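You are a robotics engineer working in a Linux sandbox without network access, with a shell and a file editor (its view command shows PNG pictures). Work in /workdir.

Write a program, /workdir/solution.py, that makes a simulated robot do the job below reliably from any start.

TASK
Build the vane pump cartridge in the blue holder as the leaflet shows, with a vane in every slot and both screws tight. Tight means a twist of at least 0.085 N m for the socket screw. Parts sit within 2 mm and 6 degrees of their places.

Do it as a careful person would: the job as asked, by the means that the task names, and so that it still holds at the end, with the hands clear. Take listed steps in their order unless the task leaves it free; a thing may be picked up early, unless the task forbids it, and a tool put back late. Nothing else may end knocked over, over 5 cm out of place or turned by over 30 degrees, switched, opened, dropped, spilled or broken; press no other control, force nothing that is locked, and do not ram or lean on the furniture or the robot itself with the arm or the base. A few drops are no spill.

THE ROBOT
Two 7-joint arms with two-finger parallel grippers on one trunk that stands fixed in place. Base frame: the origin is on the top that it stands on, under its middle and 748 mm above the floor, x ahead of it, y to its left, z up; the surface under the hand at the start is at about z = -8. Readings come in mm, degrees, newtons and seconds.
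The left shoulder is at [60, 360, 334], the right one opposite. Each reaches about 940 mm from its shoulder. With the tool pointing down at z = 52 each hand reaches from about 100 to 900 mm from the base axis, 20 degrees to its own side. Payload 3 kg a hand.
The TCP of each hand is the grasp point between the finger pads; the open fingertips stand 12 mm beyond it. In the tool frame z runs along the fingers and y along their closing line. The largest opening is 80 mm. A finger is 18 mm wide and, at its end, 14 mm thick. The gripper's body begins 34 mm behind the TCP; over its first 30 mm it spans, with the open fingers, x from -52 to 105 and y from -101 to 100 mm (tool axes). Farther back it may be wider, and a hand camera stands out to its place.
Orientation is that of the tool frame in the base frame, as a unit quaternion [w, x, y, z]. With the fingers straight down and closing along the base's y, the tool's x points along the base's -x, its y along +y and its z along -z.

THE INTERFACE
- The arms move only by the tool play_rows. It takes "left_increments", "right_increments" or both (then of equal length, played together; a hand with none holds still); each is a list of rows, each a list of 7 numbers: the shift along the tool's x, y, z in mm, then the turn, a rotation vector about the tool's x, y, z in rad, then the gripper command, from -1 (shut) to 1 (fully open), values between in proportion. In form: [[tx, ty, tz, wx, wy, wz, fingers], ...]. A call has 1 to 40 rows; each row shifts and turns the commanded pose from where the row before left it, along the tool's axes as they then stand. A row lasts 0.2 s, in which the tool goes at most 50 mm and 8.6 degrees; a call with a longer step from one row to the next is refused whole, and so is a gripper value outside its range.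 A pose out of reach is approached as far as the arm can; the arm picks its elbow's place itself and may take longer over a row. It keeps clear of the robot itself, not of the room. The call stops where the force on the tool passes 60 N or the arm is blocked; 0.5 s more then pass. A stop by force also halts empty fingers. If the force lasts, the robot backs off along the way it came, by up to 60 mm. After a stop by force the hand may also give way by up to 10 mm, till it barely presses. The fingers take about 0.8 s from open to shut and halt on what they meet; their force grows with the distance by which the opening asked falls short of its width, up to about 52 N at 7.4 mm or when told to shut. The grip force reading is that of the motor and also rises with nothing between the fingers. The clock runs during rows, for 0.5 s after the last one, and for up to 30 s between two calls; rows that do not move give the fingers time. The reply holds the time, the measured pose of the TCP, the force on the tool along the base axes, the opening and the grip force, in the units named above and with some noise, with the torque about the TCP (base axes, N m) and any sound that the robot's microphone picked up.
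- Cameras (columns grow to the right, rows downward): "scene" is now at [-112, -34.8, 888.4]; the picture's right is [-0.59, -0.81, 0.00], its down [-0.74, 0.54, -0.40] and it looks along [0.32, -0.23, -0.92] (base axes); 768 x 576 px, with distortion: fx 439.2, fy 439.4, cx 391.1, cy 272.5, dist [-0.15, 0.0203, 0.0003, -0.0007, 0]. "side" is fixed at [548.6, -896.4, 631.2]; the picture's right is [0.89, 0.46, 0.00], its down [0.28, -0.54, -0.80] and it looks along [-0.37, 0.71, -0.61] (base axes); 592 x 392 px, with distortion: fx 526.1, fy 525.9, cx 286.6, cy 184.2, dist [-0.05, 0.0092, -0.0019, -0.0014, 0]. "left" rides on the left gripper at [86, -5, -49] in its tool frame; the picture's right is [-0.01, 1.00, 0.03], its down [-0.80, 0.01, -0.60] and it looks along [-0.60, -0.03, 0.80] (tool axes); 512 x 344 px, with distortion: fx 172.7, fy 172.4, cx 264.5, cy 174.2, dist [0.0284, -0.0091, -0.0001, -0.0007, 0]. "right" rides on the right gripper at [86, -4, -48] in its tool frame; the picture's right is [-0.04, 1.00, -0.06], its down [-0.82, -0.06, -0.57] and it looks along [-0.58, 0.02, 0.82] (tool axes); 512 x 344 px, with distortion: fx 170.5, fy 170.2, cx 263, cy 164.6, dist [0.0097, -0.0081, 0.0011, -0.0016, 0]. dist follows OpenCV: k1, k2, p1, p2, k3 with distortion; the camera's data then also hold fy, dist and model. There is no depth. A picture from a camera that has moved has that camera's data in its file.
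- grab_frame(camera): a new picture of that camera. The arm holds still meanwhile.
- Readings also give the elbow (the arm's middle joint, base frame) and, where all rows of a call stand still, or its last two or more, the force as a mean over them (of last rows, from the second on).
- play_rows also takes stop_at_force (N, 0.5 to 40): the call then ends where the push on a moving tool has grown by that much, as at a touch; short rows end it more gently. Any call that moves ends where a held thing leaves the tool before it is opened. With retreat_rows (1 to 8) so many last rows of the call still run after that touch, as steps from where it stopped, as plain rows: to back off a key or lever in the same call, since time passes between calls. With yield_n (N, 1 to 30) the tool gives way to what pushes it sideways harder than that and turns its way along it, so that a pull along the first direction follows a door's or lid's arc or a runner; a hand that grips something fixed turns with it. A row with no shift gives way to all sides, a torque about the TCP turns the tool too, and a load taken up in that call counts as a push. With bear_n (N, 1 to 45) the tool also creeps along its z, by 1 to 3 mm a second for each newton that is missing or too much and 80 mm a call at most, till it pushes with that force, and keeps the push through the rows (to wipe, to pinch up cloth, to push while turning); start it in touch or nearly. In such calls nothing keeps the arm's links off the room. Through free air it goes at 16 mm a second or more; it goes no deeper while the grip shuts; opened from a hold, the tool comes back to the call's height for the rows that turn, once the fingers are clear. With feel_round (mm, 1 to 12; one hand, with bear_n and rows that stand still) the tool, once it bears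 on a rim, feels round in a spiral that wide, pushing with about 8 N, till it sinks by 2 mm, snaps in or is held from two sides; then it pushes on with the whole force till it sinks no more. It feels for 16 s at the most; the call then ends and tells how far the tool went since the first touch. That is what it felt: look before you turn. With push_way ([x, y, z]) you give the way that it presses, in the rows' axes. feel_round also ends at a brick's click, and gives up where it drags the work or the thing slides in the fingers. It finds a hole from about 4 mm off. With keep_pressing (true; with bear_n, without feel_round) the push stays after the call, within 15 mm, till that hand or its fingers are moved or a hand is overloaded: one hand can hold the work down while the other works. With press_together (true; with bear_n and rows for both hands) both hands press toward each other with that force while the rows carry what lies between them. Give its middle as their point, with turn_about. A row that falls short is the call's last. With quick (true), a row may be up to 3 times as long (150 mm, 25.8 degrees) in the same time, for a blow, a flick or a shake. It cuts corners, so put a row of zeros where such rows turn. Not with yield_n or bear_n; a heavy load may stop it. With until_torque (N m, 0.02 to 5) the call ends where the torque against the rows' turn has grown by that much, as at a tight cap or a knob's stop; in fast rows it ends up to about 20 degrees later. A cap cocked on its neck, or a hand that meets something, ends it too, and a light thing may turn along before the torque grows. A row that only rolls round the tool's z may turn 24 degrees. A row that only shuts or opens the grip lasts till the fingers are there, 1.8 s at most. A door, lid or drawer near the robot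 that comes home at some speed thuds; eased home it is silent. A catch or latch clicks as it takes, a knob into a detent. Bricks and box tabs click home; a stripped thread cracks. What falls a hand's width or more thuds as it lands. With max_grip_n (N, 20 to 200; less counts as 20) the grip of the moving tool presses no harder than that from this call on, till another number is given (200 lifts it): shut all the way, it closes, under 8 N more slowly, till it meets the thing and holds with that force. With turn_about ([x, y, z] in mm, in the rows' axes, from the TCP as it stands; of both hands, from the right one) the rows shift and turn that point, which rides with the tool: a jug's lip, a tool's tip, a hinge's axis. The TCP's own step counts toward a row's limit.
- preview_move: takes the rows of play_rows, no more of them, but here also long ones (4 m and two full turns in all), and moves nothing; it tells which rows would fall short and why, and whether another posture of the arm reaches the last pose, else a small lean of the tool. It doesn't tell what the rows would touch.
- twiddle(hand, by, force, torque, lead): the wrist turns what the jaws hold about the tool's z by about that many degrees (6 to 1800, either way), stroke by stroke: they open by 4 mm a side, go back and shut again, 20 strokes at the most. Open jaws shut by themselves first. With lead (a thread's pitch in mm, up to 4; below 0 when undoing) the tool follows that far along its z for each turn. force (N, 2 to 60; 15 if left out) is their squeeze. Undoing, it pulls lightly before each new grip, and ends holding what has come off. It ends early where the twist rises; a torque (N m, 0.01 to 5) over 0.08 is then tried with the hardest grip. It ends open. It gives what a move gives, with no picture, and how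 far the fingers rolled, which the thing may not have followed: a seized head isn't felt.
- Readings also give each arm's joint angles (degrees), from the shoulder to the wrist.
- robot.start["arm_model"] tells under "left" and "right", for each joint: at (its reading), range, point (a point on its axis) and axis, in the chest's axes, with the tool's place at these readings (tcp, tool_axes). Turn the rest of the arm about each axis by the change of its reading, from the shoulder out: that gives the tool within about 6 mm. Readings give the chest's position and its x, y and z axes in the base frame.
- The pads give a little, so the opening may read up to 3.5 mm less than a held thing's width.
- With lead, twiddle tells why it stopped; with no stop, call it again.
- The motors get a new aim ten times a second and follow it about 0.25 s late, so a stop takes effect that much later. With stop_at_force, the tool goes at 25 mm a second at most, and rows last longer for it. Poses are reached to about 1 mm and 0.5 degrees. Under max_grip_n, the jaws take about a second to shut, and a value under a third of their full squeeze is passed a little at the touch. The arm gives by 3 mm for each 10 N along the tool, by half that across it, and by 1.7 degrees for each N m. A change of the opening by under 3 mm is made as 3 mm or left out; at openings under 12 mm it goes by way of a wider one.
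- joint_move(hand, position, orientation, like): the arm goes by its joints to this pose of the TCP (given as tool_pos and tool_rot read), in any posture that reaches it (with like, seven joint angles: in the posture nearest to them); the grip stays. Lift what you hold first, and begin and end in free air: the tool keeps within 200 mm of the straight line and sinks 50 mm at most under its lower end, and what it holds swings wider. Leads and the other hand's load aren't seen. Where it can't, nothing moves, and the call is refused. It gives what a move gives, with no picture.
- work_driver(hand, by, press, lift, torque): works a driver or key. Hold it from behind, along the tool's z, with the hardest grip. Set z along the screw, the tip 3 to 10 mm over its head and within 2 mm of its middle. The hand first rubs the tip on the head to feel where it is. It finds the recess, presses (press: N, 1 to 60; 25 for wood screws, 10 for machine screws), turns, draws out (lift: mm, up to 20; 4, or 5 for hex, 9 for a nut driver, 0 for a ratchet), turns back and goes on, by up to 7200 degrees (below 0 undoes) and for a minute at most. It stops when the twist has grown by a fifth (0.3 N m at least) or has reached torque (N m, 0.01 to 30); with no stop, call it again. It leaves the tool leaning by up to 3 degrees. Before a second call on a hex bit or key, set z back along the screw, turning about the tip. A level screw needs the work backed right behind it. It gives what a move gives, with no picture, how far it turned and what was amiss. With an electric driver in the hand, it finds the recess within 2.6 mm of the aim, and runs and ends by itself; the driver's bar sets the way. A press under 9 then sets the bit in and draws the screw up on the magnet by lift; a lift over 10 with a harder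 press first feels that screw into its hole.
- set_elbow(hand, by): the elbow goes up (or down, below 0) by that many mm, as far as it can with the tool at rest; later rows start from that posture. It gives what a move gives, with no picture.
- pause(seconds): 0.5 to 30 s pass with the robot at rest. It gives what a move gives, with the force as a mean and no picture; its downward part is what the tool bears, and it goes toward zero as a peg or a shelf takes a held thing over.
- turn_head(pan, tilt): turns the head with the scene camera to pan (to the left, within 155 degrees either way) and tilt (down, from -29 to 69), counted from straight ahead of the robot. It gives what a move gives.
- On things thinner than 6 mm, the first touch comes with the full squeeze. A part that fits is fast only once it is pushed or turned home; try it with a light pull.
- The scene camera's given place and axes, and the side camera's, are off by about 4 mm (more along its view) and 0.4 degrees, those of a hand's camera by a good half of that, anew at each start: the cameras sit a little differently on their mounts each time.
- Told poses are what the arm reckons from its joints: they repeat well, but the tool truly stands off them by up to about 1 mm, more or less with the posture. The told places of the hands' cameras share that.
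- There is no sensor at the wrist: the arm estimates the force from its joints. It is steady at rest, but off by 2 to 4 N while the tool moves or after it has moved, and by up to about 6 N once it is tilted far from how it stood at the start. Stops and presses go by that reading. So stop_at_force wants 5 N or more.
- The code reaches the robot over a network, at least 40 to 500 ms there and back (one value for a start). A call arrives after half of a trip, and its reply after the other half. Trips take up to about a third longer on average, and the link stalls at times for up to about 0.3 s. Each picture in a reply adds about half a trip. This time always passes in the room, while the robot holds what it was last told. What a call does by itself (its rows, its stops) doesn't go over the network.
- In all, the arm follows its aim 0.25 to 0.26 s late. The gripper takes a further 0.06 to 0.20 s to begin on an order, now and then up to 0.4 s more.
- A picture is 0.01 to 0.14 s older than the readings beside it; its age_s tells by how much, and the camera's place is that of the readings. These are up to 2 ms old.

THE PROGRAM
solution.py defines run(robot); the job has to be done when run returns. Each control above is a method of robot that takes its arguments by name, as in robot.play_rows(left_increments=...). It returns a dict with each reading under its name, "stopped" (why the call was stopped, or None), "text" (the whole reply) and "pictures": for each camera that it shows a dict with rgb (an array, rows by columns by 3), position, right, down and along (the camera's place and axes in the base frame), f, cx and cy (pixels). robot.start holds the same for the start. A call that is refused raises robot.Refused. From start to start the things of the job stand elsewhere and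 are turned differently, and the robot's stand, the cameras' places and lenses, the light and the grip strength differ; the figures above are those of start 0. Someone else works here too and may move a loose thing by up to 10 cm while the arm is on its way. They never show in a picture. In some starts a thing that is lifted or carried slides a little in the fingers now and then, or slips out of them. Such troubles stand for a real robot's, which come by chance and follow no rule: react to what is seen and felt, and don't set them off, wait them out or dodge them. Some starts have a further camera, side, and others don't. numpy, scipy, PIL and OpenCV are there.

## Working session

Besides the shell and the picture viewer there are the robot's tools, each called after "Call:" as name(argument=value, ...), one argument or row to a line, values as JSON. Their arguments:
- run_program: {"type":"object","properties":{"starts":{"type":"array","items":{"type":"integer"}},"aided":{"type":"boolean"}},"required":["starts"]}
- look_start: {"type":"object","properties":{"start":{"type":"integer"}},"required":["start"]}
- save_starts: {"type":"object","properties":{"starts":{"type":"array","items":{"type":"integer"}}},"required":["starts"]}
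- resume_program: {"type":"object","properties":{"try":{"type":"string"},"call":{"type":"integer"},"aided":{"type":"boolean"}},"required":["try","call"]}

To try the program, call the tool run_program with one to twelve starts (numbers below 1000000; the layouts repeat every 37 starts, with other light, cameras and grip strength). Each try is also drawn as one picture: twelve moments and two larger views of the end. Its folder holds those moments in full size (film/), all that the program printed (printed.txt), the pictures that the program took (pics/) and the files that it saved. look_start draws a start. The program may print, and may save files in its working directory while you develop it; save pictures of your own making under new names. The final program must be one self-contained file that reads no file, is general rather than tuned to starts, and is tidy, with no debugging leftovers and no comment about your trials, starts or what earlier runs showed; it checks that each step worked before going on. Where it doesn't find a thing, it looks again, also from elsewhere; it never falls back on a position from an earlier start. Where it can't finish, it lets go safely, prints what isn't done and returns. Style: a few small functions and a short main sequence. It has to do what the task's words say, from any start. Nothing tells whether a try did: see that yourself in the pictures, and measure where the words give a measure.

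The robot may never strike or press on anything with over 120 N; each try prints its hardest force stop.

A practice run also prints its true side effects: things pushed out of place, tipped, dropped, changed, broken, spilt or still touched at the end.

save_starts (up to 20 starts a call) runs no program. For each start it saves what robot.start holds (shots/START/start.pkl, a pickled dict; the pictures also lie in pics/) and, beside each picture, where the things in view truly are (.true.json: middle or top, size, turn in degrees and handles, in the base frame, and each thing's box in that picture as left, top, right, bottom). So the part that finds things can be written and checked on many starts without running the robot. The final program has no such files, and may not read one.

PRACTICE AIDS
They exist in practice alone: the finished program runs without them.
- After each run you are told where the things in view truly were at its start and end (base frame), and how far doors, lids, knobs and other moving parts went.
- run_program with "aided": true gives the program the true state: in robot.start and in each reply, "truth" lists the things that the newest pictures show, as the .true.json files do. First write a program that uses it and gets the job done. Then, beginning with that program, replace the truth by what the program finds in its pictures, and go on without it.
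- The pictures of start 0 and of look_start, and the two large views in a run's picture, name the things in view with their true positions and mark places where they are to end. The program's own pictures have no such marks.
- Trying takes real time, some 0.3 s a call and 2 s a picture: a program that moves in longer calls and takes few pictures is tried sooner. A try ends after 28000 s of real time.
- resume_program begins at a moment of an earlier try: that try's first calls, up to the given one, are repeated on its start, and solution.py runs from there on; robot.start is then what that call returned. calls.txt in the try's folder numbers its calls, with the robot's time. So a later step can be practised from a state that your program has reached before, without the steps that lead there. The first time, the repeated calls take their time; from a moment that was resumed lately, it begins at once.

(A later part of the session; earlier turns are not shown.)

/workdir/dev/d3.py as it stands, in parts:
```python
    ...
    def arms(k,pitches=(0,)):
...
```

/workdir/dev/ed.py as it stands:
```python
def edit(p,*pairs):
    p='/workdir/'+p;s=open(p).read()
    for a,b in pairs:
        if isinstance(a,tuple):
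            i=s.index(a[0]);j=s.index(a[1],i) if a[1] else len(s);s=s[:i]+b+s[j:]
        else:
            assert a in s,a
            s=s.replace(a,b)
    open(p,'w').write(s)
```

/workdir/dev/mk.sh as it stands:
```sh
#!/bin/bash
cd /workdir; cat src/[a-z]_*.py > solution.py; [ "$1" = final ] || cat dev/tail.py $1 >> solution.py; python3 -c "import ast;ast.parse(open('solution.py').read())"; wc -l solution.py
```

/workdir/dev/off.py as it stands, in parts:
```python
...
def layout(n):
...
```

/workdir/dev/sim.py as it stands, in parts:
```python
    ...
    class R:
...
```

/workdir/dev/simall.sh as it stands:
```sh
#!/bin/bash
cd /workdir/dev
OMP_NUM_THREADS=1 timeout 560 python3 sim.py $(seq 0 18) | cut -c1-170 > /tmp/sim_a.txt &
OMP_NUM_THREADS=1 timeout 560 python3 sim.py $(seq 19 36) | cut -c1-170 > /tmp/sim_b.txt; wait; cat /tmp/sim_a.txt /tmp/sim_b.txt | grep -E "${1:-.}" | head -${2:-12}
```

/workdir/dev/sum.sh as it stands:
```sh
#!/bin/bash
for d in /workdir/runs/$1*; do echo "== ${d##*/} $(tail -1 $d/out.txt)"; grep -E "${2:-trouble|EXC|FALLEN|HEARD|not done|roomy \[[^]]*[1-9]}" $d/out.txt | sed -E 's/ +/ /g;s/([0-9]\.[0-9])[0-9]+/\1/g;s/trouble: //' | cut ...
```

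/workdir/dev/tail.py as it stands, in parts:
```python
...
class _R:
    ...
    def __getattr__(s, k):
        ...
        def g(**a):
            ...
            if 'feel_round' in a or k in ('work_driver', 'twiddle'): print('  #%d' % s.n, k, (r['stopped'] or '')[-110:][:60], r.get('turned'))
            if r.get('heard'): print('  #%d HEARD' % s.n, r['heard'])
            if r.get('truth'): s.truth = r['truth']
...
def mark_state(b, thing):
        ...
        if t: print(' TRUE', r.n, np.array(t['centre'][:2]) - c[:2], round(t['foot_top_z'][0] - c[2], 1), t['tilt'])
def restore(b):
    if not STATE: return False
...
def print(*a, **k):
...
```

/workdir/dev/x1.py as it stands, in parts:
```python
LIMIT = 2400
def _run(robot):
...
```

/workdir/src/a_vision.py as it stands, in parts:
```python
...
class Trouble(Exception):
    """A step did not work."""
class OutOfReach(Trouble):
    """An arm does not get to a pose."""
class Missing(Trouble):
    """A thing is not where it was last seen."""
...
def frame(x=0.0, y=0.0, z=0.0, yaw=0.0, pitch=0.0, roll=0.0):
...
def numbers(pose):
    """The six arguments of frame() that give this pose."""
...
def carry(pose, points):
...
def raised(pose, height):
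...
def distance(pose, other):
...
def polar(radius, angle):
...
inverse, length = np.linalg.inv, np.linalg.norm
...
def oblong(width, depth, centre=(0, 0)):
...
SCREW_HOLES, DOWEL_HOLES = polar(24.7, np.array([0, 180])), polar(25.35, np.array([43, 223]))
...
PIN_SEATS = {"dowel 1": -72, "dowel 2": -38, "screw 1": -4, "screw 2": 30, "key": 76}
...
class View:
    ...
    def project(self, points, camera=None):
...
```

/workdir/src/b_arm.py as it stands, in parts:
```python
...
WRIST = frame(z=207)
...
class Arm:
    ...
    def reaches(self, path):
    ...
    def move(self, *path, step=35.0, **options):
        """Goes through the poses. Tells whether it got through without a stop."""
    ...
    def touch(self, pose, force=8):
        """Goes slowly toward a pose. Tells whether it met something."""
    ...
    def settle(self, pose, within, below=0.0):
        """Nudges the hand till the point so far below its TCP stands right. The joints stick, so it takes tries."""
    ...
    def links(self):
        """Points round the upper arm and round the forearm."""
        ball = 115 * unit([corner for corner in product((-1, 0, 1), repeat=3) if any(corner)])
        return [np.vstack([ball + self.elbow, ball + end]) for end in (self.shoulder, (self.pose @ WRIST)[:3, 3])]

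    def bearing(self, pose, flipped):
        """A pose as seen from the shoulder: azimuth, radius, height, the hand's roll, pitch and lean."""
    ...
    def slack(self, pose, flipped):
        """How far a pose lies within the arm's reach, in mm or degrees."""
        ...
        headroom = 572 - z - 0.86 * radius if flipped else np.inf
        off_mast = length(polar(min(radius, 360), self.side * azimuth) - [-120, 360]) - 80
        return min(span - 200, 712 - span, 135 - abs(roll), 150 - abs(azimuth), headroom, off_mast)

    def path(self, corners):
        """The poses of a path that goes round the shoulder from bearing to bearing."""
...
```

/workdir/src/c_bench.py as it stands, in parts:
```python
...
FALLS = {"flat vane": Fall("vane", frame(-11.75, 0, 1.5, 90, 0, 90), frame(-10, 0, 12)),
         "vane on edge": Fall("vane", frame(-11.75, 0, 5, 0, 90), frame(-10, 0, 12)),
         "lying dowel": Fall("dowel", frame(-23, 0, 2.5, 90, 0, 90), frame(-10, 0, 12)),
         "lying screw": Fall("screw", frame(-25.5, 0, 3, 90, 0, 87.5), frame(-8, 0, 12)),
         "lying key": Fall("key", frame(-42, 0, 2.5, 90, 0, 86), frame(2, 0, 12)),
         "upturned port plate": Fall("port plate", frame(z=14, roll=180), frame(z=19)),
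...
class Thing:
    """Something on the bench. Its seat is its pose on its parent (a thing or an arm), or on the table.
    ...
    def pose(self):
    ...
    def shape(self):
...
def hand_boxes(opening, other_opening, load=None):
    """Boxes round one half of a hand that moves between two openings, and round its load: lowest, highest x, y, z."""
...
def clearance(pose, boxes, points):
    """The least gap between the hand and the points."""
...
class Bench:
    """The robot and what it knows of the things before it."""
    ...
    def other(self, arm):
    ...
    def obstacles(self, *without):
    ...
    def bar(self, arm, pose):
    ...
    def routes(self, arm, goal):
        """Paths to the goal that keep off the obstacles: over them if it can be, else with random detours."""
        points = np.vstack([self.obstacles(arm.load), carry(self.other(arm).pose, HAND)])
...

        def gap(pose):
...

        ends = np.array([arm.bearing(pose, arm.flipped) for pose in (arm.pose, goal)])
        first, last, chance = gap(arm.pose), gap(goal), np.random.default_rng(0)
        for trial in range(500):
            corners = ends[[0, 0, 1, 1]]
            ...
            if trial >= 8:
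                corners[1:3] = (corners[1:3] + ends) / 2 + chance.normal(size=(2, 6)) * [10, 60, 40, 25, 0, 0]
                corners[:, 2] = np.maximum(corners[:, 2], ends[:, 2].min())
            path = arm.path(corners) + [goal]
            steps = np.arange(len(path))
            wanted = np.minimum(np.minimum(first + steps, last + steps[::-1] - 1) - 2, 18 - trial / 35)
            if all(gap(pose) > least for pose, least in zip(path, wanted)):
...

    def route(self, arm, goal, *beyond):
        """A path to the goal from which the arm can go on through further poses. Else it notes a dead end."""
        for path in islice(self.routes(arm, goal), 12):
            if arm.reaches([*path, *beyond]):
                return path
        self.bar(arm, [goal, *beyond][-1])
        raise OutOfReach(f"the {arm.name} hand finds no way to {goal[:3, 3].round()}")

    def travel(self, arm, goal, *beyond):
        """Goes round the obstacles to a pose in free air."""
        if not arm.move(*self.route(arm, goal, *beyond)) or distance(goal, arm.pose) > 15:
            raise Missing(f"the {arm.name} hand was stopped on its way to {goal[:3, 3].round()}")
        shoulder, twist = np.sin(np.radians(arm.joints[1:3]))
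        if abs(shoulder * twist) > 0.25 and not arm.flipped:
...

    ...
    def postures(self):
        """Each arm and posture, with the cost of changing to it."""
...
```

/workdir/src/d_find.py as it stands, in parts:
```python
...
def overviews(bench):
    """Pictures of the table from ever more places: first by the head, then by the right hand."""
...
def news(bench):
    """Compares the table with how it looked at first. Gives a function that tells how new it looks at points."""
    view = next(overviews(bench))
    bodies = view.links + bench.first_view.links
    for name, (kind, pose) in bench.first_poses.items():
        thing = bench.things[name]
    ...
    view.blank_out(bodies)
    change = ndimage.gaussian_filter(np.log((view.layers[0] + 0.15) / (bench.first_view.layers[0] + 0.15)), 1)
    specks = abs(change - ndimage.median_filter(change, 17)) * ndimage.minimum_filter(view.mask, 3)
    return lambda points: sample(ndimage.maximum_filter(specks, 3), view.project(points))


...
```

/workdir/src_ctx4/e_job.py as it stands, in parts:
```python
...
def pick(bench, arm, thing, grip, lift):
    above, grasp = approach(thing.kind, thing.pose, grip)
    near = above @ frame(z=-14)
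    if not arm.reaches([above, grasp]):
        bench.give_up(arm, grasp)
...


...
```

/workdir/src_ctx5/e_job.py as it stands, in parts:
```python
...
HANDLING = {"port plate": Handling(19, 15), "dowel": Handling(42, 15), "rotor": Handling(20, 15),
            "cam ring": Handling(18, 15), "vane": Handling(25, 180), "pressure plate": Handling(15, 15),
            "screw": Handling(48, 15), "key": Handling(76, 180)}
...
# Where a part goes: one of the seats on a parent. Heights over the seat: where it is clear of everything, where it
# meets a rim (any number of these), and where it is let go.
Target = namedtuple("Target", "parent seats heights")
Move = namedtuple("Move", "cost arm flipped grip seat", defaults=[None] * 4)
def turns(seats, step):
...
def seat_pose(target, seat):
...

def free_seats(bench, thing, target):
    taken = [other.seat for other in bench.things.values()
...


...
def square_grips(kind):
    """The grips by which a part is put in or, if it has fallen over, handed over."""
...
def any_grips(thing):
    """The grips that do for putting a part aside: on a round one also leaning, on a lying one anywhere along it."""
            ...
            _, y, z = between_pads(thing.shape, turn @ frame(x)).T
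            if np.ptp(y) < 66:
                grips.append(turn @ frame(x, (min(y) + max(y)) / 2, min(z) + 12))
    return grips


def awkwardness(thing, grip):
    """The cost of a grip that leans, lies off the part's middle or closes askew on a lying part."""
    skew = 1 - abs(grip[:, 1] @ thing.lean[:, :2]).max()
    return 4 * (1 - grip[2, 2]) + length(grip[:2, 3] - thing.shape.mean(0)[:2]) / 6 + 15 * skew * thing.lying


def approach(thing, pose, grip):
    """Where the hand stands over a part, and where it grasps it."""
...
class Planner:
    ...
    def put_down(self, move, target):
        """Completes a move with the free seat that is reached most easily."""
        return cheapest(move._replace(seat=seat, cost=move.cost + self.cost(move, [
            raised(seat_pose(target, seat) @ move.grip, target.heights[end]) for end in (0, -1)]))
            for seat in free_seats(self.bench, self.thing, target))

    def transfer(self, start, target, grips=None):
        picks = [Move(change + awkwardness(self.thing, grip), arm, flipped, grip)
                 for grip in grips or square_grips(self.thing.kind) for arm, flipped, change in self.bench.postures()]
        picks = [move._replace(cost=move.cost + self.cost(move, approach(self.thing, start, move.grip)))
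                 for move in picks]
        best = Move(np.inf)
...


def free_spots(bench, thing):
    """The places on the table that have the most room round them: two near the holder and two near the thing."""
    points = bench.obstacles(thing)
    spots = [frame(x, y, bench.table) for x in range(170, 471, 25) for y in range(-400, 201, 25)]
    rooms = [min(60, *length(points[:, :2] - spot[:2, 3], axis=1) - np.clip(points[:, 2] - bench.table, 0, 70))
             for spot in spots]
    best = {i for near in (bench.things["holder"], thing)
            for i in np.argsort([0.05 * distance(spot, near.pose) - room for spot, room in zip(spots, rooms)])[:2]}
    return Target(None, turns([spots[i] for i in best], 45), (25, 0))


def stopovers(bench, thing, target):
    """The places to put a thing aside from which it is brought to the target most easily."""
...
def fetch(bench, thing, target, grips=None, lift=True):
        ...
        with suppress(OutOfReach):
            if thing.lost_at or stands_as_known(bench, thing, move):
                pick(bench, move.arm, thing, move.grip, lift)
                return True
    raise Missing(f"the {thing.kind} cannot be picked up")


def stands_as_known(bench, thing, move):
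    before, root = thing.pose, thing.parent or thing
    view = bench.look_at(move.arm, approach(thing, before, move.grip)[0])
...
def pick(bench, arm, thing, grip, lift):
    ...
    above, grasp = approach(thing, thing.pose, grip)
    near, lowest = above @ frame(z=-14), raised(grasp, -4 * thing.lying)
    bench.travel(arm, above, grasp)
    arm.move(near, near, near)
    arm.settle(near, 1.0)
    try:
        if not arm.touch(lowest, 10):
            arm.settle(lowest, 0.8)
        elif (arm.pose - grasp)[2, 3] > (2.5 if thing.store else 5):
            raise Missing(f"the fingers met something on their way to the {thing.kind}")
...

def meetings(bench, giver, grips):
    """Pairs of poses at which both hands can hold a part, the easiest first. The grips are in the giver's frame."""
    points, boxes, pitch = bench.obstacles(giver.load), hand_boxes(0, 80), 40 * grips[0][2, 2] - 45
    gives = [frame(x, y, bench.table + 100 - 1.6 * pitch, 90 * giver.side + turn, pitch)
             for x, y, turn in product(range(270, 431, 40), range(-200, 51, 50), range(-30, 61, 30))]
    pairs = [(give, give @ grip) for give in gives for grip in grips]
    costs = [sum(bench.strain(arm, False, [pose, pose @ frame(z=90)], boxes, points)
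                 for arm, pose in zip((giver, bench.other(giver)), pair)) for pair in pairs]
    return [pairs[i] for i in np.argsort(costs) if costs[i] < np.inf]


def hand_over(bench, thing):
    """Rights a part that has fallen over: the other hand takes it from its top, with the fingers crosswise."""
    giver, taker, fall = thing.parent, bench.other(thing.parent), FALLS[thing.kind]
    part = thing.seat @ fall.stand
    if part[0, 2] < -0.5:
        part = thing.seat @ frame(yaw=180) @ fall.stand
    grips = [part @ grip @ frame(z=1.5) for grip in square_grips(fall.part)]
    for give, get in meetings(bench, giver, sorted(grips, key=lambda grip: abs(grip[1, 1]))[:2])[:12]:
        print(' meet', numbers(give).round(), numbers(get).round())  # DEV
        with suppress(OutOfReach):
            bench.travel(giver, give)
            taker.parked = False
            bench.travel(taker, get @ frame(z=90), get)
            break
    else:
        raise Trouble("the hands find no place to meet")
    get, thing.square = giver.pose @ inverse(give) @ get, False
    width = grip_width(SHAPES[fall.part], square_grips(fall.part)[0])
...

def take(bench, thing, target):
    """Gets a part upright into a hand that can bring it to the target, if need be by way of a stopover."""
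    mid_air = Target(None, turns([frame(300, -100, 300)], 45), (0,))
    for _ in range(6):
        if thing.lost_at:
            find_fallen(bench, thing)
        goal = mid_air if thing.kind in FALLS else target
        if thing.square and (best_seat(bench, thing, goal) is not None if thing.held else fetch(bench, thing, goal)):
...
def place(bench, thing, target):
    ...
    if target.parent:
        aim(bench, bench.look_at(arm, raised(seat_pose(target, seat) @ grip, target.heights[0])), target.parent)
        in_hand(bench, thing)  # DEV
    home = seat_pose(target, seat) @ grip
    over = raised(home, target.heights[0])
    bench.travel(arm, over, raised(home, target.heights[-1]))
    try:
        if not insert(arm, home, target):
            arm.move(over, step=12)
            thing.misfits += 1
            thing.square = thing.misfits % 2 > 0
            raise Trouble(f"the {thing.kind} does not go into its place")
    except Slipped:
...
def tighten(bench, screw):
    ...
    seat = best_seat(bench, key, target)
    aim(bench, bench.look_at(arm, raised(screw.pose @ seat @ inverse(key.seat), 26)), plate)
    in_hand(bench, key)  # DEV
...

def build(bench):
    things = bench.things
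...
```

```bash
cd /workdir && cat > /tmp/e3.py <<'E'
import sys; sys.path.insert(0,'/workdir/dev')
from ed import edit
edit('src/b_arm.py',('ball = 115 *','ball = 140 *'))
edit('src/d_find.py',
('''    view = next(overviews(bench))
    bodies = view.links + bench.first_view.links
''','''    first, view = bench.first_view, next(overviews(bench))
    bodies = view.links + first.links
'''),
('''    change = ndimage.gaussian_filter(np.log((view.layers[0] + 0.15) / (bench.first_view.layers[0] + 0.15)), 1)
''','''    far = carry(view.camera, 1e6 * np.c_[oblong(0.8, 0.8)[:4], np.ones(4)])
    head_turn = cv2.getPerspectiveTransform(*np.float32([first.project(far), view.project(far)]))
    before = cv2.warpPerspective(first.layers[0], head_turn, view.mask.shape[::-1])
    change = ndimage.gaussian_filter(np.log((view.layers[0] + 0.15) / (before + 0.15)), 1)
'''))
edit('src/e_job.py',
('''# meets a rim (any number of these), and where it is let go.
Target = namedtuple("Target", "parent seats heights")''','''# meets a rim (any number of these), and where it is let go. An arm that is unfit must not bring it there.
Target = namedtuple("Target", "parent seats heights unfit", defaults=[()])'''),
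('''            if np.ptp(y) < 66:
                grips.append(turn @ frame(x, (min(y) + max(y)) / 2, min(z) + 12))
''','''            grips += [turn @ frame(x, (min(y) + max(y)) / 2, min(z) + abs(pitch) / 6.4, 0, pitch) @ frame(z=12)
                      for pitch in (0, -10, 10) if np.ptp(y) < 66]
'''),
('''    skew = 1 - abs(grip[:, 1] @ thing.lean[:, :2]).max()
    return 4 * (1 - grip[2, 2]) + length(grip[:2, 3] - thing.shape.mean(0)[:2]) / 6 + 15 * skew * thing.lying
''','''    lean, skew = 1 - grip[2, 2], 1 - abs(grip[:, 1] @ thing.lean[:, :2]).max()
    return length(grip[:2, 3] - thing.shape.mean(0)[:2]) / 6 + (300 * lean + 15 * skew if thing.lying else 4 * lean)
'''),
('''                 for grip in grips or square_grips(self.thing.kind) for arm, flipped, change in self.bench.postures()]
''','''                 for grip in grips or square_grips(self.thing.kind)
                 for arm, flipped, change in self.bench.postures() if arm not in target.unfit]
'''),
(('def free_spots','def stopovers'),'''def free_spots(bench, thing):
    """Places on the table with room round them: near the holder, near the thing, and between the arms."""
    points = bench.obstacles(thing)
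    spots = [frame(x, y, bench.table) for x in range(170, 471, 25) for y in range(-400, 201, 25)]
    rooms = [min(60, *length(points[:, :2] - spot[:2, 3], axis=1) - np.clip(points[:, 2] - bench.table, 0, 70))
             for spot in spots]
    best = {i for near in (bench.things["holder"].pose, thing.pose, frame(300))
            for i in np.argsort([0.05 * distance(spot, near) - room for spot, room in zip(spots, rooms)])[:2]}
    return Target(None, turns([spots[i] for i in best], 45), (25, 0))


'''),
('''    near, lowest = above @ frame(z=-14), raised(grasp, -4 * thing.lying)
''','''    near = above @ frame(z=-14)
'''),
('''        if not arm.touch(lowest, 10):
            arm.settle(lowest, 0.8)
''','''        if not arm.touch(raised(grasp, -8 * thing.lying), 10) and not thing.lying:
            arm.settle(grasp, 0.8)
'''),
(('def meetings','    get, thing.square = giver'),'''def meetings(bench, giver, grips):
    """Pairs of poses at which both hands can hold a part, the lowest first. The grips are in the giver's frame."""
    points, boxes, pitch = bench.obstacles(giver.load), hand_boxes(0, 80), 40 * grips[0][2, 2] - 45
    for z, y, x in product((110, 220, 330), (0, -70, 60, -140), (430, 370)):
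        give = frame(x, y, bench.table + z - 1.6 * pitch, 90 * giver.side, pitch)
        get = max((give @ grip for grip in grips), key=lambda pose: 2 * pose[0, 0] + pose[2, 0])
        if all(clearance(pose @ frame(z=back), boxes, points) > 25 for pose in (give, get) for back in (0, 90)):
            yield give, get


def hand_over(bench, thing):
    """Rights a part that has fallen over: the other hand takes it from its top, with the fingers crosswise."""
    giver, taker, fall = thing.parent, bench.other(thing.parent), FALLS[thing.kind]
    part = thing.seat @ fall.stand
    if part[0, 2] < -0.5:
        part = thing.seat @ frame(yaw=180) @ fall.stand
    grips = [part @ grip @ frame(z=1.5) for grip in square_grips(fall.part)]
    for give, get in meetings(bench, giver, sorted(grips, key=lambda grip: abs(grip[1, 1]))[:2]):
        print(' meet', numbers(give).round(), numbers(get).round())  # DEV
        with suppress(OutOfReach):
            bench.travel(giver, give)
            taker.parked = False
            bench.travel(taker, get @ frame(z=90), get)
            break
    else:
        raise Trouble("the hands find no place to meet")
'''),
('''def take(bench, thing, target):''','''def mid_air(bench, thing, target):
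    """Where a part that has fallen over goes first. The other hand has to be able to bring it on from there."""
    part = Thing(FALLS[thing.kind].part, thing.seat, thing.store)
    planner, grip = Planner(bench, part, thing), square_grips(part.kind)[0]
    unfit = [bench.other(arm) for arm in (bench.left, bench.right) if thing.store
             and all(planner.put_down(Move(0, arm, False, grip), goal).cost > 30 for goal in (target, thing.store))]
    return Target(None, turns([frame(300, -100, 300)], 45), (0,), unfit[:1])


def take(bench, thing, target):'''),
('''    mid_air = Target(None, turns([frame(300, -100, 300)], 45), (0,))
''',''),
('goal = mid_air if thing','goal = mid_air(bench, thing, target) if thing'),
('''        if not insert(arm, home, target):
            arm.move(over, step=12)
''','''        if not insert(arm, home, target):
            if thing.kind == "port plate" and abs((arm.pose - home)[2, 3] - target.heights[2]) < 3:
                target.parent.seat = target.parent.seat @ frame(yaw=180)  # it rests on the pin: the notch is opposite
            arm.move(over, step=12)
'''),
(('def build(bench):',None),'''def put(bench, names, parent, seats, heights):
    for name in names:
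        persist(bench, install, bench.things[name], Target(bench.things[parent], seats, heights))


def tighten_screws(bench):
    for name in SCREWS:
        persist(bench, tighten, bench.things[name])


def clear_hands(bench):
    """Puts down whatever is still held, and lifts both hands away from the work."""
    for thing in [arm.load for arm in (bench.left, bench.right) if arm.load]:
        for target in filter(None, (thing.kind in HANDLING and thing.store, free_spots(bench, thing))):
            with suppress(Trouble, bench.robot.Refused):
                if thing.held:
                    place(bench, thing, target)
    for arm in (bench.left, bench.right):
        with suppress(Trouble):
            persist(bench, Bench.put_away, arm)


DOWELS, SCREWS = ["dowel 1", "dowel 2"], ["screw 2", "screw 1"]
STEPS = [
    ("find the parts", find_everything),
    ("port plate", put, ["port plate"], "holder", [frame(z=12)], (60, 44, 11, 0)),
    ("dowels", put, DOWELS, "port plate", turns([frame(*hole) for hole in DOWEL_HOLES], 15), (62, 14, 12)),
    ("rotor", put, ["rotor"], "holder", turns([frame(z=26)], 90), (48, 30, 0)),
    ("cam ring", put, ["cam ring"], "port plate", turns([frame(z=14)], 180), (48, 32, 0)),
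    ("vanes", fill_slots),
    ("pressure plate", put, ["pressure plate"], "cam ring", turns([frame(z=24)], 180), (24, 8, 0)),
    ("screws", put, SCREWS, "pressure plate", turns([frame(*hole, -33) for hole in SCREW_HOLES], 15), (75, 45, 11)),
    ("tighten the screws", tighten_screws),
    ("put the key back", put, ["key"], "pin block", [frame(PIN_SEATS["key"], 0, 5, 90)], (40, 22, 0)),
]


def run(robot):
    bench = Bench(robot)
    for done, (_, step, *arguments) in enumerate(STEPS):
        if skip(bench, done): continue  # DEV
        try:
            step(bench, *arguments)
        except (Trouble, robot.Refused) as trouble:
            print(f"stopped, as {trouble}; not done: {', '.join(name for name, *_ in STEPS[done:])}")
            break
    clear_hands(bench)
'''))
edit('dev/tail.py',('def restore(b):','''def skip(b, i):
    if i == 0: return restore(b)
    if i < getattr(b, 'stage', 0): return True
    b.stage = i; mark_state(b, None)
def restore(b):'''),
("            if r.get('heard')","            for x in r:\n                if 'leant' in x or 'passed its limit' in x: print('  #%d HARD' % s.n, x[:50])\n            if r.get('heard')"))
edit('dev/sum.sh',('trouble|EXC|','trouble|EXC|HARD|'))
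E
python3 /tmp/e3.py; cd dev; python3 g4.py; cat sim.py
```

```text
 leads (236, -48, 0.52)
 leads (200, -166, 0.56) (210, -84, 0.16) (246, -76, 0.14) (264, -244, 0.12)
 leads (430, -170, 0.24) (282, -32, 0.17) (322, -128, 0.14) (352, -154, 0.15) (6, 38, 0.2)
# offline dry run of build() with perfect arms and vision
from off import *
import off,traceback,io,contextlib
G=vars(off)
import os
if 'FLIP' in os.environ: Bench.postures=(lambda f:lambda s:f(s)[:2])(Bench.postures)
def dry(n,verbose=False):
    b=layout(n);st={'routes':0}
    class R:
        Refused=RuntimeError
        def set_elbow(s,**k): return None
        def work_driver(s,**k): return dict(stopped='twist',turned=0)
    b.robot=R()
    def move(s,*path,**k):
        s.pose=path[-1].copy();s.width=s.hold if s.load else s.opening;return True
    def grasp(s,thing,width):
        if thing.held and thing.parent is s: raise Missing()
        thing.lost_at=None
        s.width=width;s.opening=0;seat=inverse(s.pose)@thing.pose;s.load,s.hold,thing.parent,thing.seat=thing,width,s,seat
    def tp(s,pose,like): s.pose=pose;print('FLIP')
    Arm.move=move;Arm.grasp=grasp;Arm.reaches=lambda s,p:True;Arm.take_posture=tp;Arm.look=lambda s:None
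    note=Arm.note;Arm.note=lambda s,r:r
    G.update(locate=lambda v,n,g:g,refresh=lambda v,t:1,which_plate=lambda v,p:'port plate',in_hand=lambda *a:0,mark_state=lambda *a:0,fit=lambda v,e,p,f:(p,1),survey=lambda *a:0,feel_top=lambda *a:1,press_home=lambda *a:1,find_fallen=lambda b,t:setattr(t,'lost_at',None))
    for a in (b.left,b.right): a.park();a.joints=[0]*7
    o=io.StringIO();t=time.time()
    with contextlib.redirect_stdout(o):
        try: build(b)
        except Trouble as e: print('FAIL',e)
        except Exception: print('FAIL',traceback.format_exc()[-130:].replace('\n',' '))
    Arm.note=note
    L=o.getvalue().splitlines()
    if verbose: print('\n'.join(l for l in L if l[0]!=' '))
    seq=''.join(('!'+l.split()[1][:2] if l.endswith('inf False') else 'L' if 'left' in l else 'F' if 'True' in l else 'R') if l.startswith('plan') else '~' if l=='FLIP' else '' for l in L)
    print(n,f'{time.time()-t:.0f}s',seq,'max',max((float(l.split('(')[0].split()[-1]),l.split()[1]) for l in L if l.startswith('plan') and 'inf' not in l),*dict.fromkeys(l for l in L if l.startswith(('FAIL','trouble')) or l.startswith('roomy') and any(c in l.split(']')[0] for c in '123456789')),flush=True)
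if __name__=='__main__':
    for n in map(int,sys.argv[1:]): dry(n,len(sys.argv)==2)
```

```bash
cd /workdir && sed -i 's/(0,), unfit\[:1\])/(0,), unfit)/' src/e_job.py && python3 - <<'E'
import sys; sys.path.insert(0,'/workdir/dev')
from ed import edit
edit('dev/sim.py',("try: build(b)","try: [f(b,*a) for _,f,*a in STEPS[1:]]"))
E
time dev/simall.sh '!|FAIL|trouble' 30
```

```text
0 28s LLL!roLLLRF~FFFFFFL~!scRLL!keRLR max (15.9, 'vane')
4 19s RRR!roRRRLLLLLLLLLLLRLL max (11.3, 'rotor') roomy [ 70. -39.   0.  -0.] 13
9 9s LLL!roLLLRRRRRRRRRRLLLR max (9.6, 'vane') roomy [-11.  39.   0.   0.] 9
12 18s LLLL!caLLLLR max (9.3, 'cam') trouble: the right hand finds no way to [299.  -2.  39.] trouble: the right hand finds no way to [293.  -4.  39.] trouble: the right 
21 10s RRR!roRRRLLLLLLLLLLLRLL max (7.7, 'vane') roomy [ -9. -10.   0.  50.] 11
22 13s LLL!roRLLLLLLLLLLLLLF~!scR~L!keRLR max (26.8, 'screw') roomy [120.   2.   0.   0.] 17
26 9s !poRRRRRRLLLLLLLLLLLRLL max (8.0, 'vane') roomy [ 35. -39.   0.  25.] 10
33 17s LLL!roLLF~FFL~LLLLLLLLL max (23.7, 'cam')
real	3m20.729s
user	6m20.487s
sys	0m0.629s
```

```bash
cd /workdir/dev; python3 sim.py 12 | cut -c1-120 | sed -n 5,9p; python3 sim.py 33 | cut -c1-120 | sed -n 4,11p; cat > h1.py <<'E'
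from off import *
for n in (12,33):
    b=layout(n);t=b.things['cam ring'];print(n,numbers(t.pose)[:4]);P=Planner(b,t);a=b.right;R=[]
    for g in any_grips(t):
        for fl in (False,True):
            poses=approach(t,t.pose,g);c=P.cost(Move(0,a,fl,g),poses)
            if c<np.inf: R.append((round(c,1),fl,numbers(poses[1])[3:5].round().tolist(),[round(a.slack(p,fl)) for p in poses],[round(clearance(p,hand_boxes(60,72),P.points)) for p in poses],a.bearing(poses[0]@WRIST,fl)[:4].round().tolist()))
    for r in sorted(R)[:9]: print(*r)
E
python3 h1.py
```

```text
plan cam ring inf False
plan cam ring 8.6 ('left', False, [4.0, 6.0, 60.0, 50.0])
plan cam ring 8.6 ('left', False, [4.0, 6.0, 60.0, 50.0])
plan cam ring 8.8 ('left', False, [5.0, 5.0, 45.0, 50.0])
plan cam ring 8.8 ('left', False, [5.0, 5.0, 45.0, 50.0])
plan rotor inf False
plan rotor 5.9 ('left', False, [7.0, -2.0, 165.0, -25.0])
plan rotor 2.0 ('left', False, [0.0, 0.0, -120.0, 0.0])
plan cam ring 23.7 ('right', True, [0.0, 0.0, -60.0, 0.0])
FLIP
roomy [ 0. -0.  0.  0.] 11
plan vane 13.0 ('right', True, [0.0, 0.0, 0.0, 0.0])
plan vane 13.2 ('right', True, [0.0, 0.0, 0.0, 0.0])
12 [-86. -77.  -5. 135.]
6.0 True [60.0, -16.0] [21, 22] [10, 8] [129.0, 286.0, 249.0, 111.0]
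6.2 True [60.0, -25.0] [13, 16] [20, 16] [137.0, 275.0, 235.0, 103.0]
6.4 True [45.0, -25.0] [13, 15] [14, 14] [137.0, 304.0, 235.0, 88.0]
6.4 True [75.0, -25.0] [15, 12] [23, 19] [135.0, 248.0, 235.0, 120.0]
7.0 False [180.0, 50.0] [10, 12] [12, 12] [140.0, 442.0, 171.0, -15.0]
7.4 False [60.0, -16.0] [11, 12] [10, 8] [129.0, 286.0, 249.0, -124.0]
7.6 False [-165.0, 42.0] [8, 11] [11, 10] [142.0, 391.0, 196.0, -2.0]
7.6 False [75.0, -16.0] [8, 24] [13, 9] [128.0, 270.0, 249.0, -108.0]
7.6 True [-165.0, 42.0] [8, 11] [11, 10] [142.0, 391.0, 196.0, -127.0]
33 [-57. -96.  -2. 131.]
5.6 True [56.0, -16.0] [22, 24] [9, 9] [128.0, 258.0, 252.0, 108.0]
6.0 True [56.0, -25.0] [14, 18] [21, 21] [136.0, 249.0, 238.0, 100.0]
6.0 True [71.0, -25.0] [16, 14] [29, 28] [134.0, 221.0, 238.0, 117.0]
7.1 True [71.0, -16.0] [10, 8] [24, 21] [126.0, 241.0, 252.0, 125.0]
8.3 False [86.0, 0.0] [16, 16] [7, 3] [114.0, 289.0, 261.0, -83.0]
8.5 False [71.0, 0.0] [16, 16] [5, 3] [114.0, 289.0, 261.0, -98.0]
8.6 False [-139.0, 42.0] [2, 7] [19, 16] [148.0, 289.0, 199.0, 18.0]
8.6 True [-139.0, 42.0] [2, 7] [19, 16] [148.0, 289.0, 199.0, -107.0]
8.6 True [71.0, -8.0] [3, 2] [15, 12] [119.0, 263.0, 259.0, 132.0]
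```

```bash
cd /workdir && python3 - <<'E'
import sys; sys.path.insert(0,'/workdir/dev')
from ed import edit
edit('src/b_arm.py',('polar(min(radius, 360), self.side * azimuth)','polar(min(radius, 360), min(self.side * azimuth, 108))'))
edit('dev/x1.py',('LIMIT = 2400','LIMIT = 3000'),('''40, 22, 0)
''','''40, 22, 0)
    clear_hands(b)
'''))
E
cd dev; (python3 sim.py 12 33 4 9 21 | cut -c1-200) ; cd ..; dev/mk.sh dev/x1.py; tail -3 dev/x1.py
```

```text
12 12s LLLL!caR max (9.5, 'cam') trouble: the right hand finds no way to [299.  -2.  39.] trouble: the right hand finds no way to [293.  -4.  39.] trouble: the right hand finds no way to [324.  -2.  3
33 17s LLL!roLLF~FFL~LLLLLLLLL max (23.7, 'cam')
4 19s RRR!roRRRLLLLLLLLLLLRLL max (11.3, 'rotor') roomy [ 70. -39.   0.  -0.] 13
9 10s LLL!roLLLRRRRRRRRRRLLLR max (9.6, 'vane') roomy [-11.  39.   0.   0.] 9
21 9s RRR!roRRRLLLLLLLLLLLRLL max (7.7, 'vane') roomy [ -9. -10.   0.  50.] 11
1697 solution.py
    persist(b, wave)
    put("key", "pin block", [frame(PIN_SEATS["key"], 0, 5, 90)], 40, 22, 0)
    clear_hands(b)
```

```bash
cd /workdir/dev && python3 sim.py 12 | cut -c1-120 | sed -n 6,7p; cat > h2.py <<'E'
from off import *
b=layout(12);t=b.things['cam ring'];a=b.right;b.left.pose=frame(330,330,620)
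P=Planner(b,t);m=P.transfer(t.pose,free_spots(b,t),any_grips(t));print(m.cost,m.flipped,numbers(t.pose@m.grip),numbers(m.seat@m.grip))
a.flipped=m.flipped;a.pose=raised(approach(t,t.pose,m.grip)[0],4);t.parent,t.seat=a,inverse(m.grip);a.load=t;a.width=60
goal=raised(m.seat@m.grip,25)
pts=b.obstacles(t);bx=hand_boxes(60,60,t)
ends=np.array([a.bearing(p,a.flipped) for p in (a.pose,goal)]);print(ends)
c=ends[[0,0,1,1]];c[1:3,2]+=60
for p in a.path(c)[::2]: print(a.bearing(p,a.flipped)[:4].round(),round(clearance(p,bx,pts)),round(a.slack(p,a.flipped)))
print(len(list(b.routes(a,goal))))
E
python3 h2.py
```

```text
plan cam ring 9.5 ('right', False, [-1.0, 4.0, -75.0, -16.0])
trouble: the right hand finds no way to [299.  -2.  39.]
8.683893483702171 False [-88.3 -81.   13.6  60.  -16.    0. ] [299.   -2.3  13.6 150.  -16.    0. ]
[[ 119.6  310.7   53.6 -114.6  -16.     0. ]
 [  56.3  430.3   38.6   38.7  -16.     0. ]]
[ 120.  311.   84. -115.] 11 11
[ 115.  319.  113. -104.] -5 6
[107. 335. 111. -84.] -17 7
[ 98. 351. 109. -63.] -19 16
[ 90. 367. 107. -43.] -26 33
[ 82. 382. 105. -23.] 1 57
[ 73. 398. 103.  -2.] 30 84
[ 65. 414. 101.  18.] 30 93
[ 56. 430.  99.  39.] 30 89
[ 56. 430.  39.  39.] 30 89
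0
```

```bash
cd /workdir && python3 - <<'E'
import sys; sys.path.insert(0,'/workdir/dev')
from ed import edit
edit('src/c_bench.py',('''                corners[1:3] = (corners[1:3] + ends) / 2 + chance.normal(size=(2, 6)) * [10, 60, 40, 25, 0, 0]
''','''                corners[1:3] = (corners[1:3] + ends) / 2 + chance.normal(size=(2, 6)) * [10, 60, 40, 25, 0, 0]
                corners[1:3] += trial % 2 * (ends[::-1] - ends) * chance.random((2, 6)) * [0.8, 0, 0, 0.4, 0, 0]
'''),('range(500)','range(1000)'),('18 - trial / 35','max(4, 18 - trial / 35)'))
E
cd dev; time python3 h2.py | tail -1; python3 sim.py 12 33 | cut -c1-150
```

```text
0
12 17s LLLL!caR max (9.5, 'cam') trouble: the right hand finds no way to [299.  -2.  39.] trouble: the right hand finds no way to [293.  -4.  39.] tro
33 18s LLL!roLLF~FFL~LLLLLLLLL max (23.7, 'cam')
real	0m2.010s
user	0m2.139s
sys	0m0.054s
```

```bash
cd /workdir/dev && cat >> h2.py <<'E'
print()
for y,z,yaw in ((-95,55,60),(-110,55,75),(-110,80,75),(-125,80,90)):
    print(y,z,yaw,[(round(clearance(p,bx,pts)),round(a.slack(p,False))) for p in [frame(x,y,z,yaw,-16) for x in range(-90,200,30)]])
E
python3 h2.py | tail -4
```

```text
-95 55 60 [(13, 10), (2, -1), (-4, -16), (-4, -27), (-2, -36), (-3, -41), (-4, -43), (-5, -41), (-5, -35), (21, -26)]
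-110 55 75 [(23, -7), (23, -24), (22, -38), (15, -48), (11, -56), (12, -60), (12, -59), (11, -56), (11, -48), (14, -37)]
-110 80 75 [(30, -16), (23, -34), (12, -48), (10, -60), (7, -68), (7, -72), (9, -72), (12, -68), (18, -60), (22, -48)]
-125 80 90 [(21, -38), (11, -55), (8, -69), (3, -79), (-4, -85), (-5, -88), (-4, -85), (3, -79), (7, -68), (11, -54)]
```

```bash
cd /workdir && python3 - <<'E'
import sys; sys.path.insert(0,'/workdir/dev')
from ed import edit
edit('src/b_arm.py',('''        off_mast = length(polar(min(radius, 360), min(self.side * azimuth, 108)) - [-120, 360]) - 80
''','''        passing = polar(np.clip(radius, 0 if flipped else 320, 360), min(self.side * azimuth, 108))
        off_mast = length(passing - [-120, 360]) - 80
'''))
edit('src/c_bench.py',('[10, 60, 40, 25, 0, 0]','[10, 60, 40, 25, 8, 0]'))
E
cd dev; python3 h2.py | sed -n '1p;/^[0-9]*$/p'; python3 sim.py 12 33 | cut -c1-150
```

```text
19.437100060228392 True [-86.  -84.   14.7 -90.   42.    0. ] [313.    0.   14.7 180.   42.    0. ]
0

12 39s LLLL!caF~FFFFF max (22.0, 'cam') trouble: the right hand finds no way to [288.  -2.  40.] trouble: the right hand finds no way to [292.  -6.  4
33 18s LLL!roLLF~FFL~LLLLLLLLL max (23.7, 'cam')
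```

```bash
cd /workdir && python3 - <<'E'
import sys; sys.path.insert(0,'/workdir/dev')
from ed import edit
edit('src/e_job.py',('''near the holder, near the thing, and between the arms."""''','''near the holder, near the thing, and before either arm."""'''),
('''thing.pose, frame(300))
            for i in np.argsort([0.05 *''','''thing.pose, frame(300, 50), frame(260, -330))
            for i in np.argsort([0.1 *'''),
('''            if thing.lost_at or stands_as_known(bench, thing, move):
                pick(bench, move.arm, thing, move.grip, lift)
                return True
''','''            if thing.lost_at or stands_as_known(bench, thing, move):
                above, grasp = approach(thing, thing.pose, move.grip)
                bench.travel(move.arm, above, grasp)
                if not grips or bench.route(move.arm, over_seat(target, move.seat, move.grip)):
                    pick(bench, move.arm, thing, move.grip, lift)
                    return True
                bench.bar(move.arm, grasp)
'''),
('''    bench.travel(arm, above, grasp)
    arm.move(near''','''    arm.move(near'''),
('''def free_seats(''','''def over_seat(target, seat, grip, stage=0):
    """The pose of a hand that holds a part at one of the heights over a seat."""
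    return raised(seat_pose(target, seat) @ grip, target.heights[stage])


def free_seats('''),
('''        return cheapest(move._replace(seat=seat, cost=move.cost + self.cost(move, [
            raised(seat_pose(target, seat) @ move.grip, target.heights[end]) for end in (0, -1)]))
            for seat in free_seats(self.bench, self.thing, target))
''','''        def cost(seat):
            return move.cost + self.cost(move, [over_seat(target, seat, move.grip, stage) for stage in (0, -1)])

        return cheapest(move._replace(seat=seat, cost=cost(seat)) for seat in free_seats(self.bench, self.thing, target))
'''),
('raised(seat_pose(target, seat) @ grip, target.heights[0])), target.parent)','over_seat(target, seat, grip)), target.parent)'),
('''    home = seat_pose(target, seat) @ grip
    over = raised(home, target.heights[0])
    bench.travel(arm, over, raised(home, target.heights[-1]))
''','''    home, over = seat_pose(target, seat) @ grip, over_seat(target, seat, grip)
    bench.travel(arm, over, over_seat(target, seat, grip, -1))
'''),
('raised(screw.pose @ seat @ inverse(key.seat), 26)), plate)','over_seat(target, seat, inverse(key.seat))), plate)'))
edit('src/c_bench.py',(('    def route(self','        shoulder, twist'),'''    def route(self, arm, goal, *beyond):
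        """A path to the goal from which the arm can go on through further poses, if there is one."""
        return next((path for path in islice(self.routes(arm, goal), 12) if arm.reaches([*path, *beyond])), None)

    def travel(self, arm, goal, *beyond):
        """Goes round the obstacles to a pose in free air, or notes a dead end."""
        path = self.route(arm, goal, *beyond)
        if not path:
            self.bar(arm, [goal, *beyond][-1])
            raise OutOfReach(f"the {arm.name} hand finds no way to {goal[:3, 3].round()}")
        if not arm.move(*path) or distance(goal, arm.pose) > 15:
            raise Missing(f"the {arm.name} hand was stopped on its way to {goal[:3, 3].round()}")
'''))
E
cd dev;  python3 sim.py 12 | cut -c1-150 | sed -n '5,12p;$p'
```

```text
plan cam ring inf False
plan cam ring 15.8 ('right', True, [-2.0, 7.0, -75.0, -25.0])
FLIP
plan cam ring 14.3 ('right', True, [-4.0, 6.0, -60.0, -25.0])
plan cam ring 15.0 ('right', True, [-1.0, 4.0, -75.0, -16.0])
plan cam ring 18.3 ('right', True, [-5.0, 5.0, 135.0, 42.0])
plan cam ring 18.8 ('right', True, [0.0, 7.0, -90.0, -25.0])
plan cam ring 19.5 ('right', True, [-3.0, 6.0, 120.0, 50.0])
12 31s LLLL!caF~FFFFFFFFFFL~RRRRRRRLLRLR max (22.7, 'cam')
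```

```bash
cd /workdir && python3 - <<'E'
import sys; sys.path.insert(0,'/workdir/dev')
from ed import edit
edit('src/c_bench.py',(('        ends = np.array([arm.bearing','    def route(self'),'''        start, end = (arm.bearing(pose, arm.flipped) for pose in (arm.pose, goal))
        first, last, chance = gap(arm.pose), gap(goal), np.random.default_rng(0)
        best, least = None, np.inf
        for trial in range(600):
            corners = np.array([start, start, (start + end) / 2, end, end])
            corners[1:4, 2] = max(start[2], end[2]) + 20 * (trial % 8)
            if trial >= 8:
                corners = corners if least == np.inf or trial % 4 == 0 else best.copy()
                corners[1:4] += chance.normal(size=(3, 6)) * [12, 50, 35, 25, 8, 0] * (chance.random((3, 6)) < 0.35)
                corners[:, 2] = np.maximum(corners[:, 2], min(start[2], end[2]))
            path = arm.path(corners) + [goal]
            steps = np.arange(len(path))
            wanted = np.minimum(np.minimum(first + steps, last + steps[::-1] - 1) - 2, 18 - trial / 42)
            lack = np.maximum(wanted - [gap(pose) for pose in path], 0).sum()
            if lack + len(path) / 2 < least:
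                best, least = corners, lack + len(path) / 2
            if not lack:
                least = np.inf
                yield path

'''),('else with random detours.','else by ever better detours.'))
E
cd dev; sed -i '/^print()/,$d' h2.py; cat >> h2.py <<'E'
t0=time.time();R=next(b.routes(a,goal));print(time.time()-t0,len(R),[(*numbers(p)[:5].round().astype(int).tolist(),round(clearance(p,bx,pts)),round(a.slack(p,a.flipped))) for p in R[::3]])
E
python3 h2.py | tail -2; python3 sim.py 12 | cut -c1-150 | sed -n '5,10p;$p'
```

```text
4
2.4280169010162354 59 [(-117, -105, 60, 68, -24, 25, 10), (-171, -138, 86, 91, -23, 30, 2), (-219, -183, 112, 114, -21, 30, -6), (-214, -197, 125, 106, -20, 30, -9), (-186, -193, 131, 84, -20, 30, -9), (-158, -192, 138, 62, -20, 30, -7), (-131, -194, 144, 39, -20, 30, -4), (-106, -198, 150, 17, -20, 25, -7), (-81, -205, 156, -6, -20, 30, -8), (-58, -214, 163, -28, -20, 28, -4), (-36, -225, 169, -50, -20, 17, 5), (21, -191, 150, -74, -21, 16, 16), (89, -181, 131, -97, -21, 20, 27), (159, -199, 112, -121, -22, 30, 38), (220, -244, 93, -144, -23, 27, 50), (259, -312, 74, -168, -23, 29, 61), (271, -393, 55, 169, -24, 30, 72), (288, -383, 50, 148, -24, 30, 69), (305, -371, 44, 126, -25, 30, 75), (322, -357, 39, 105, -25, 30, 76)]
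plan cam ring inf False
plan cam ring 15.8 ('right', True, [-2.0, 7.0, -75.0, -25.0])
FLIP
plan cam ring 4.6 ('left', False, [0.0, 0.0, -15.0, 0.0])
FLIP
roomy [ 0. -0.  0. -0.] 6
12 14s LLLL!caF~L~RRRRRRRLLRLR max (15.8, 'cam')
```

```bash
cd /workdir && sed -i 's|lack + len(path) / 2|lack + len(path)|g' src/c_bench.py && cd dev && python3 h2.py | tail -1 | cut -c1-300; python3 sim.py 12 | tail -1; cd ..; dev/mk.sh dev/x1.py
```

```text
2.5014960765838623 54 [(-114, -110, 61, 66, -26, 28, 9), (-156, -155, 89, 85, -29, 30, -5), (-146, -164, 106, 77, -29, 30, -7), (-113, -157, 117, 54, -27, 30, -1), (-80, -154, 128, 31, -25, 30, 7), (-50, -156, 140, 9, -23, 26, 10), (-21, -161, 151, -14, -21, 21, 0), (6, -171, 162, -37, -19, 26, -5),
12 14s LLLL!caF~L~RRRRRRRLLRLR max (15.8, 'cam')
1712 solution.py
```

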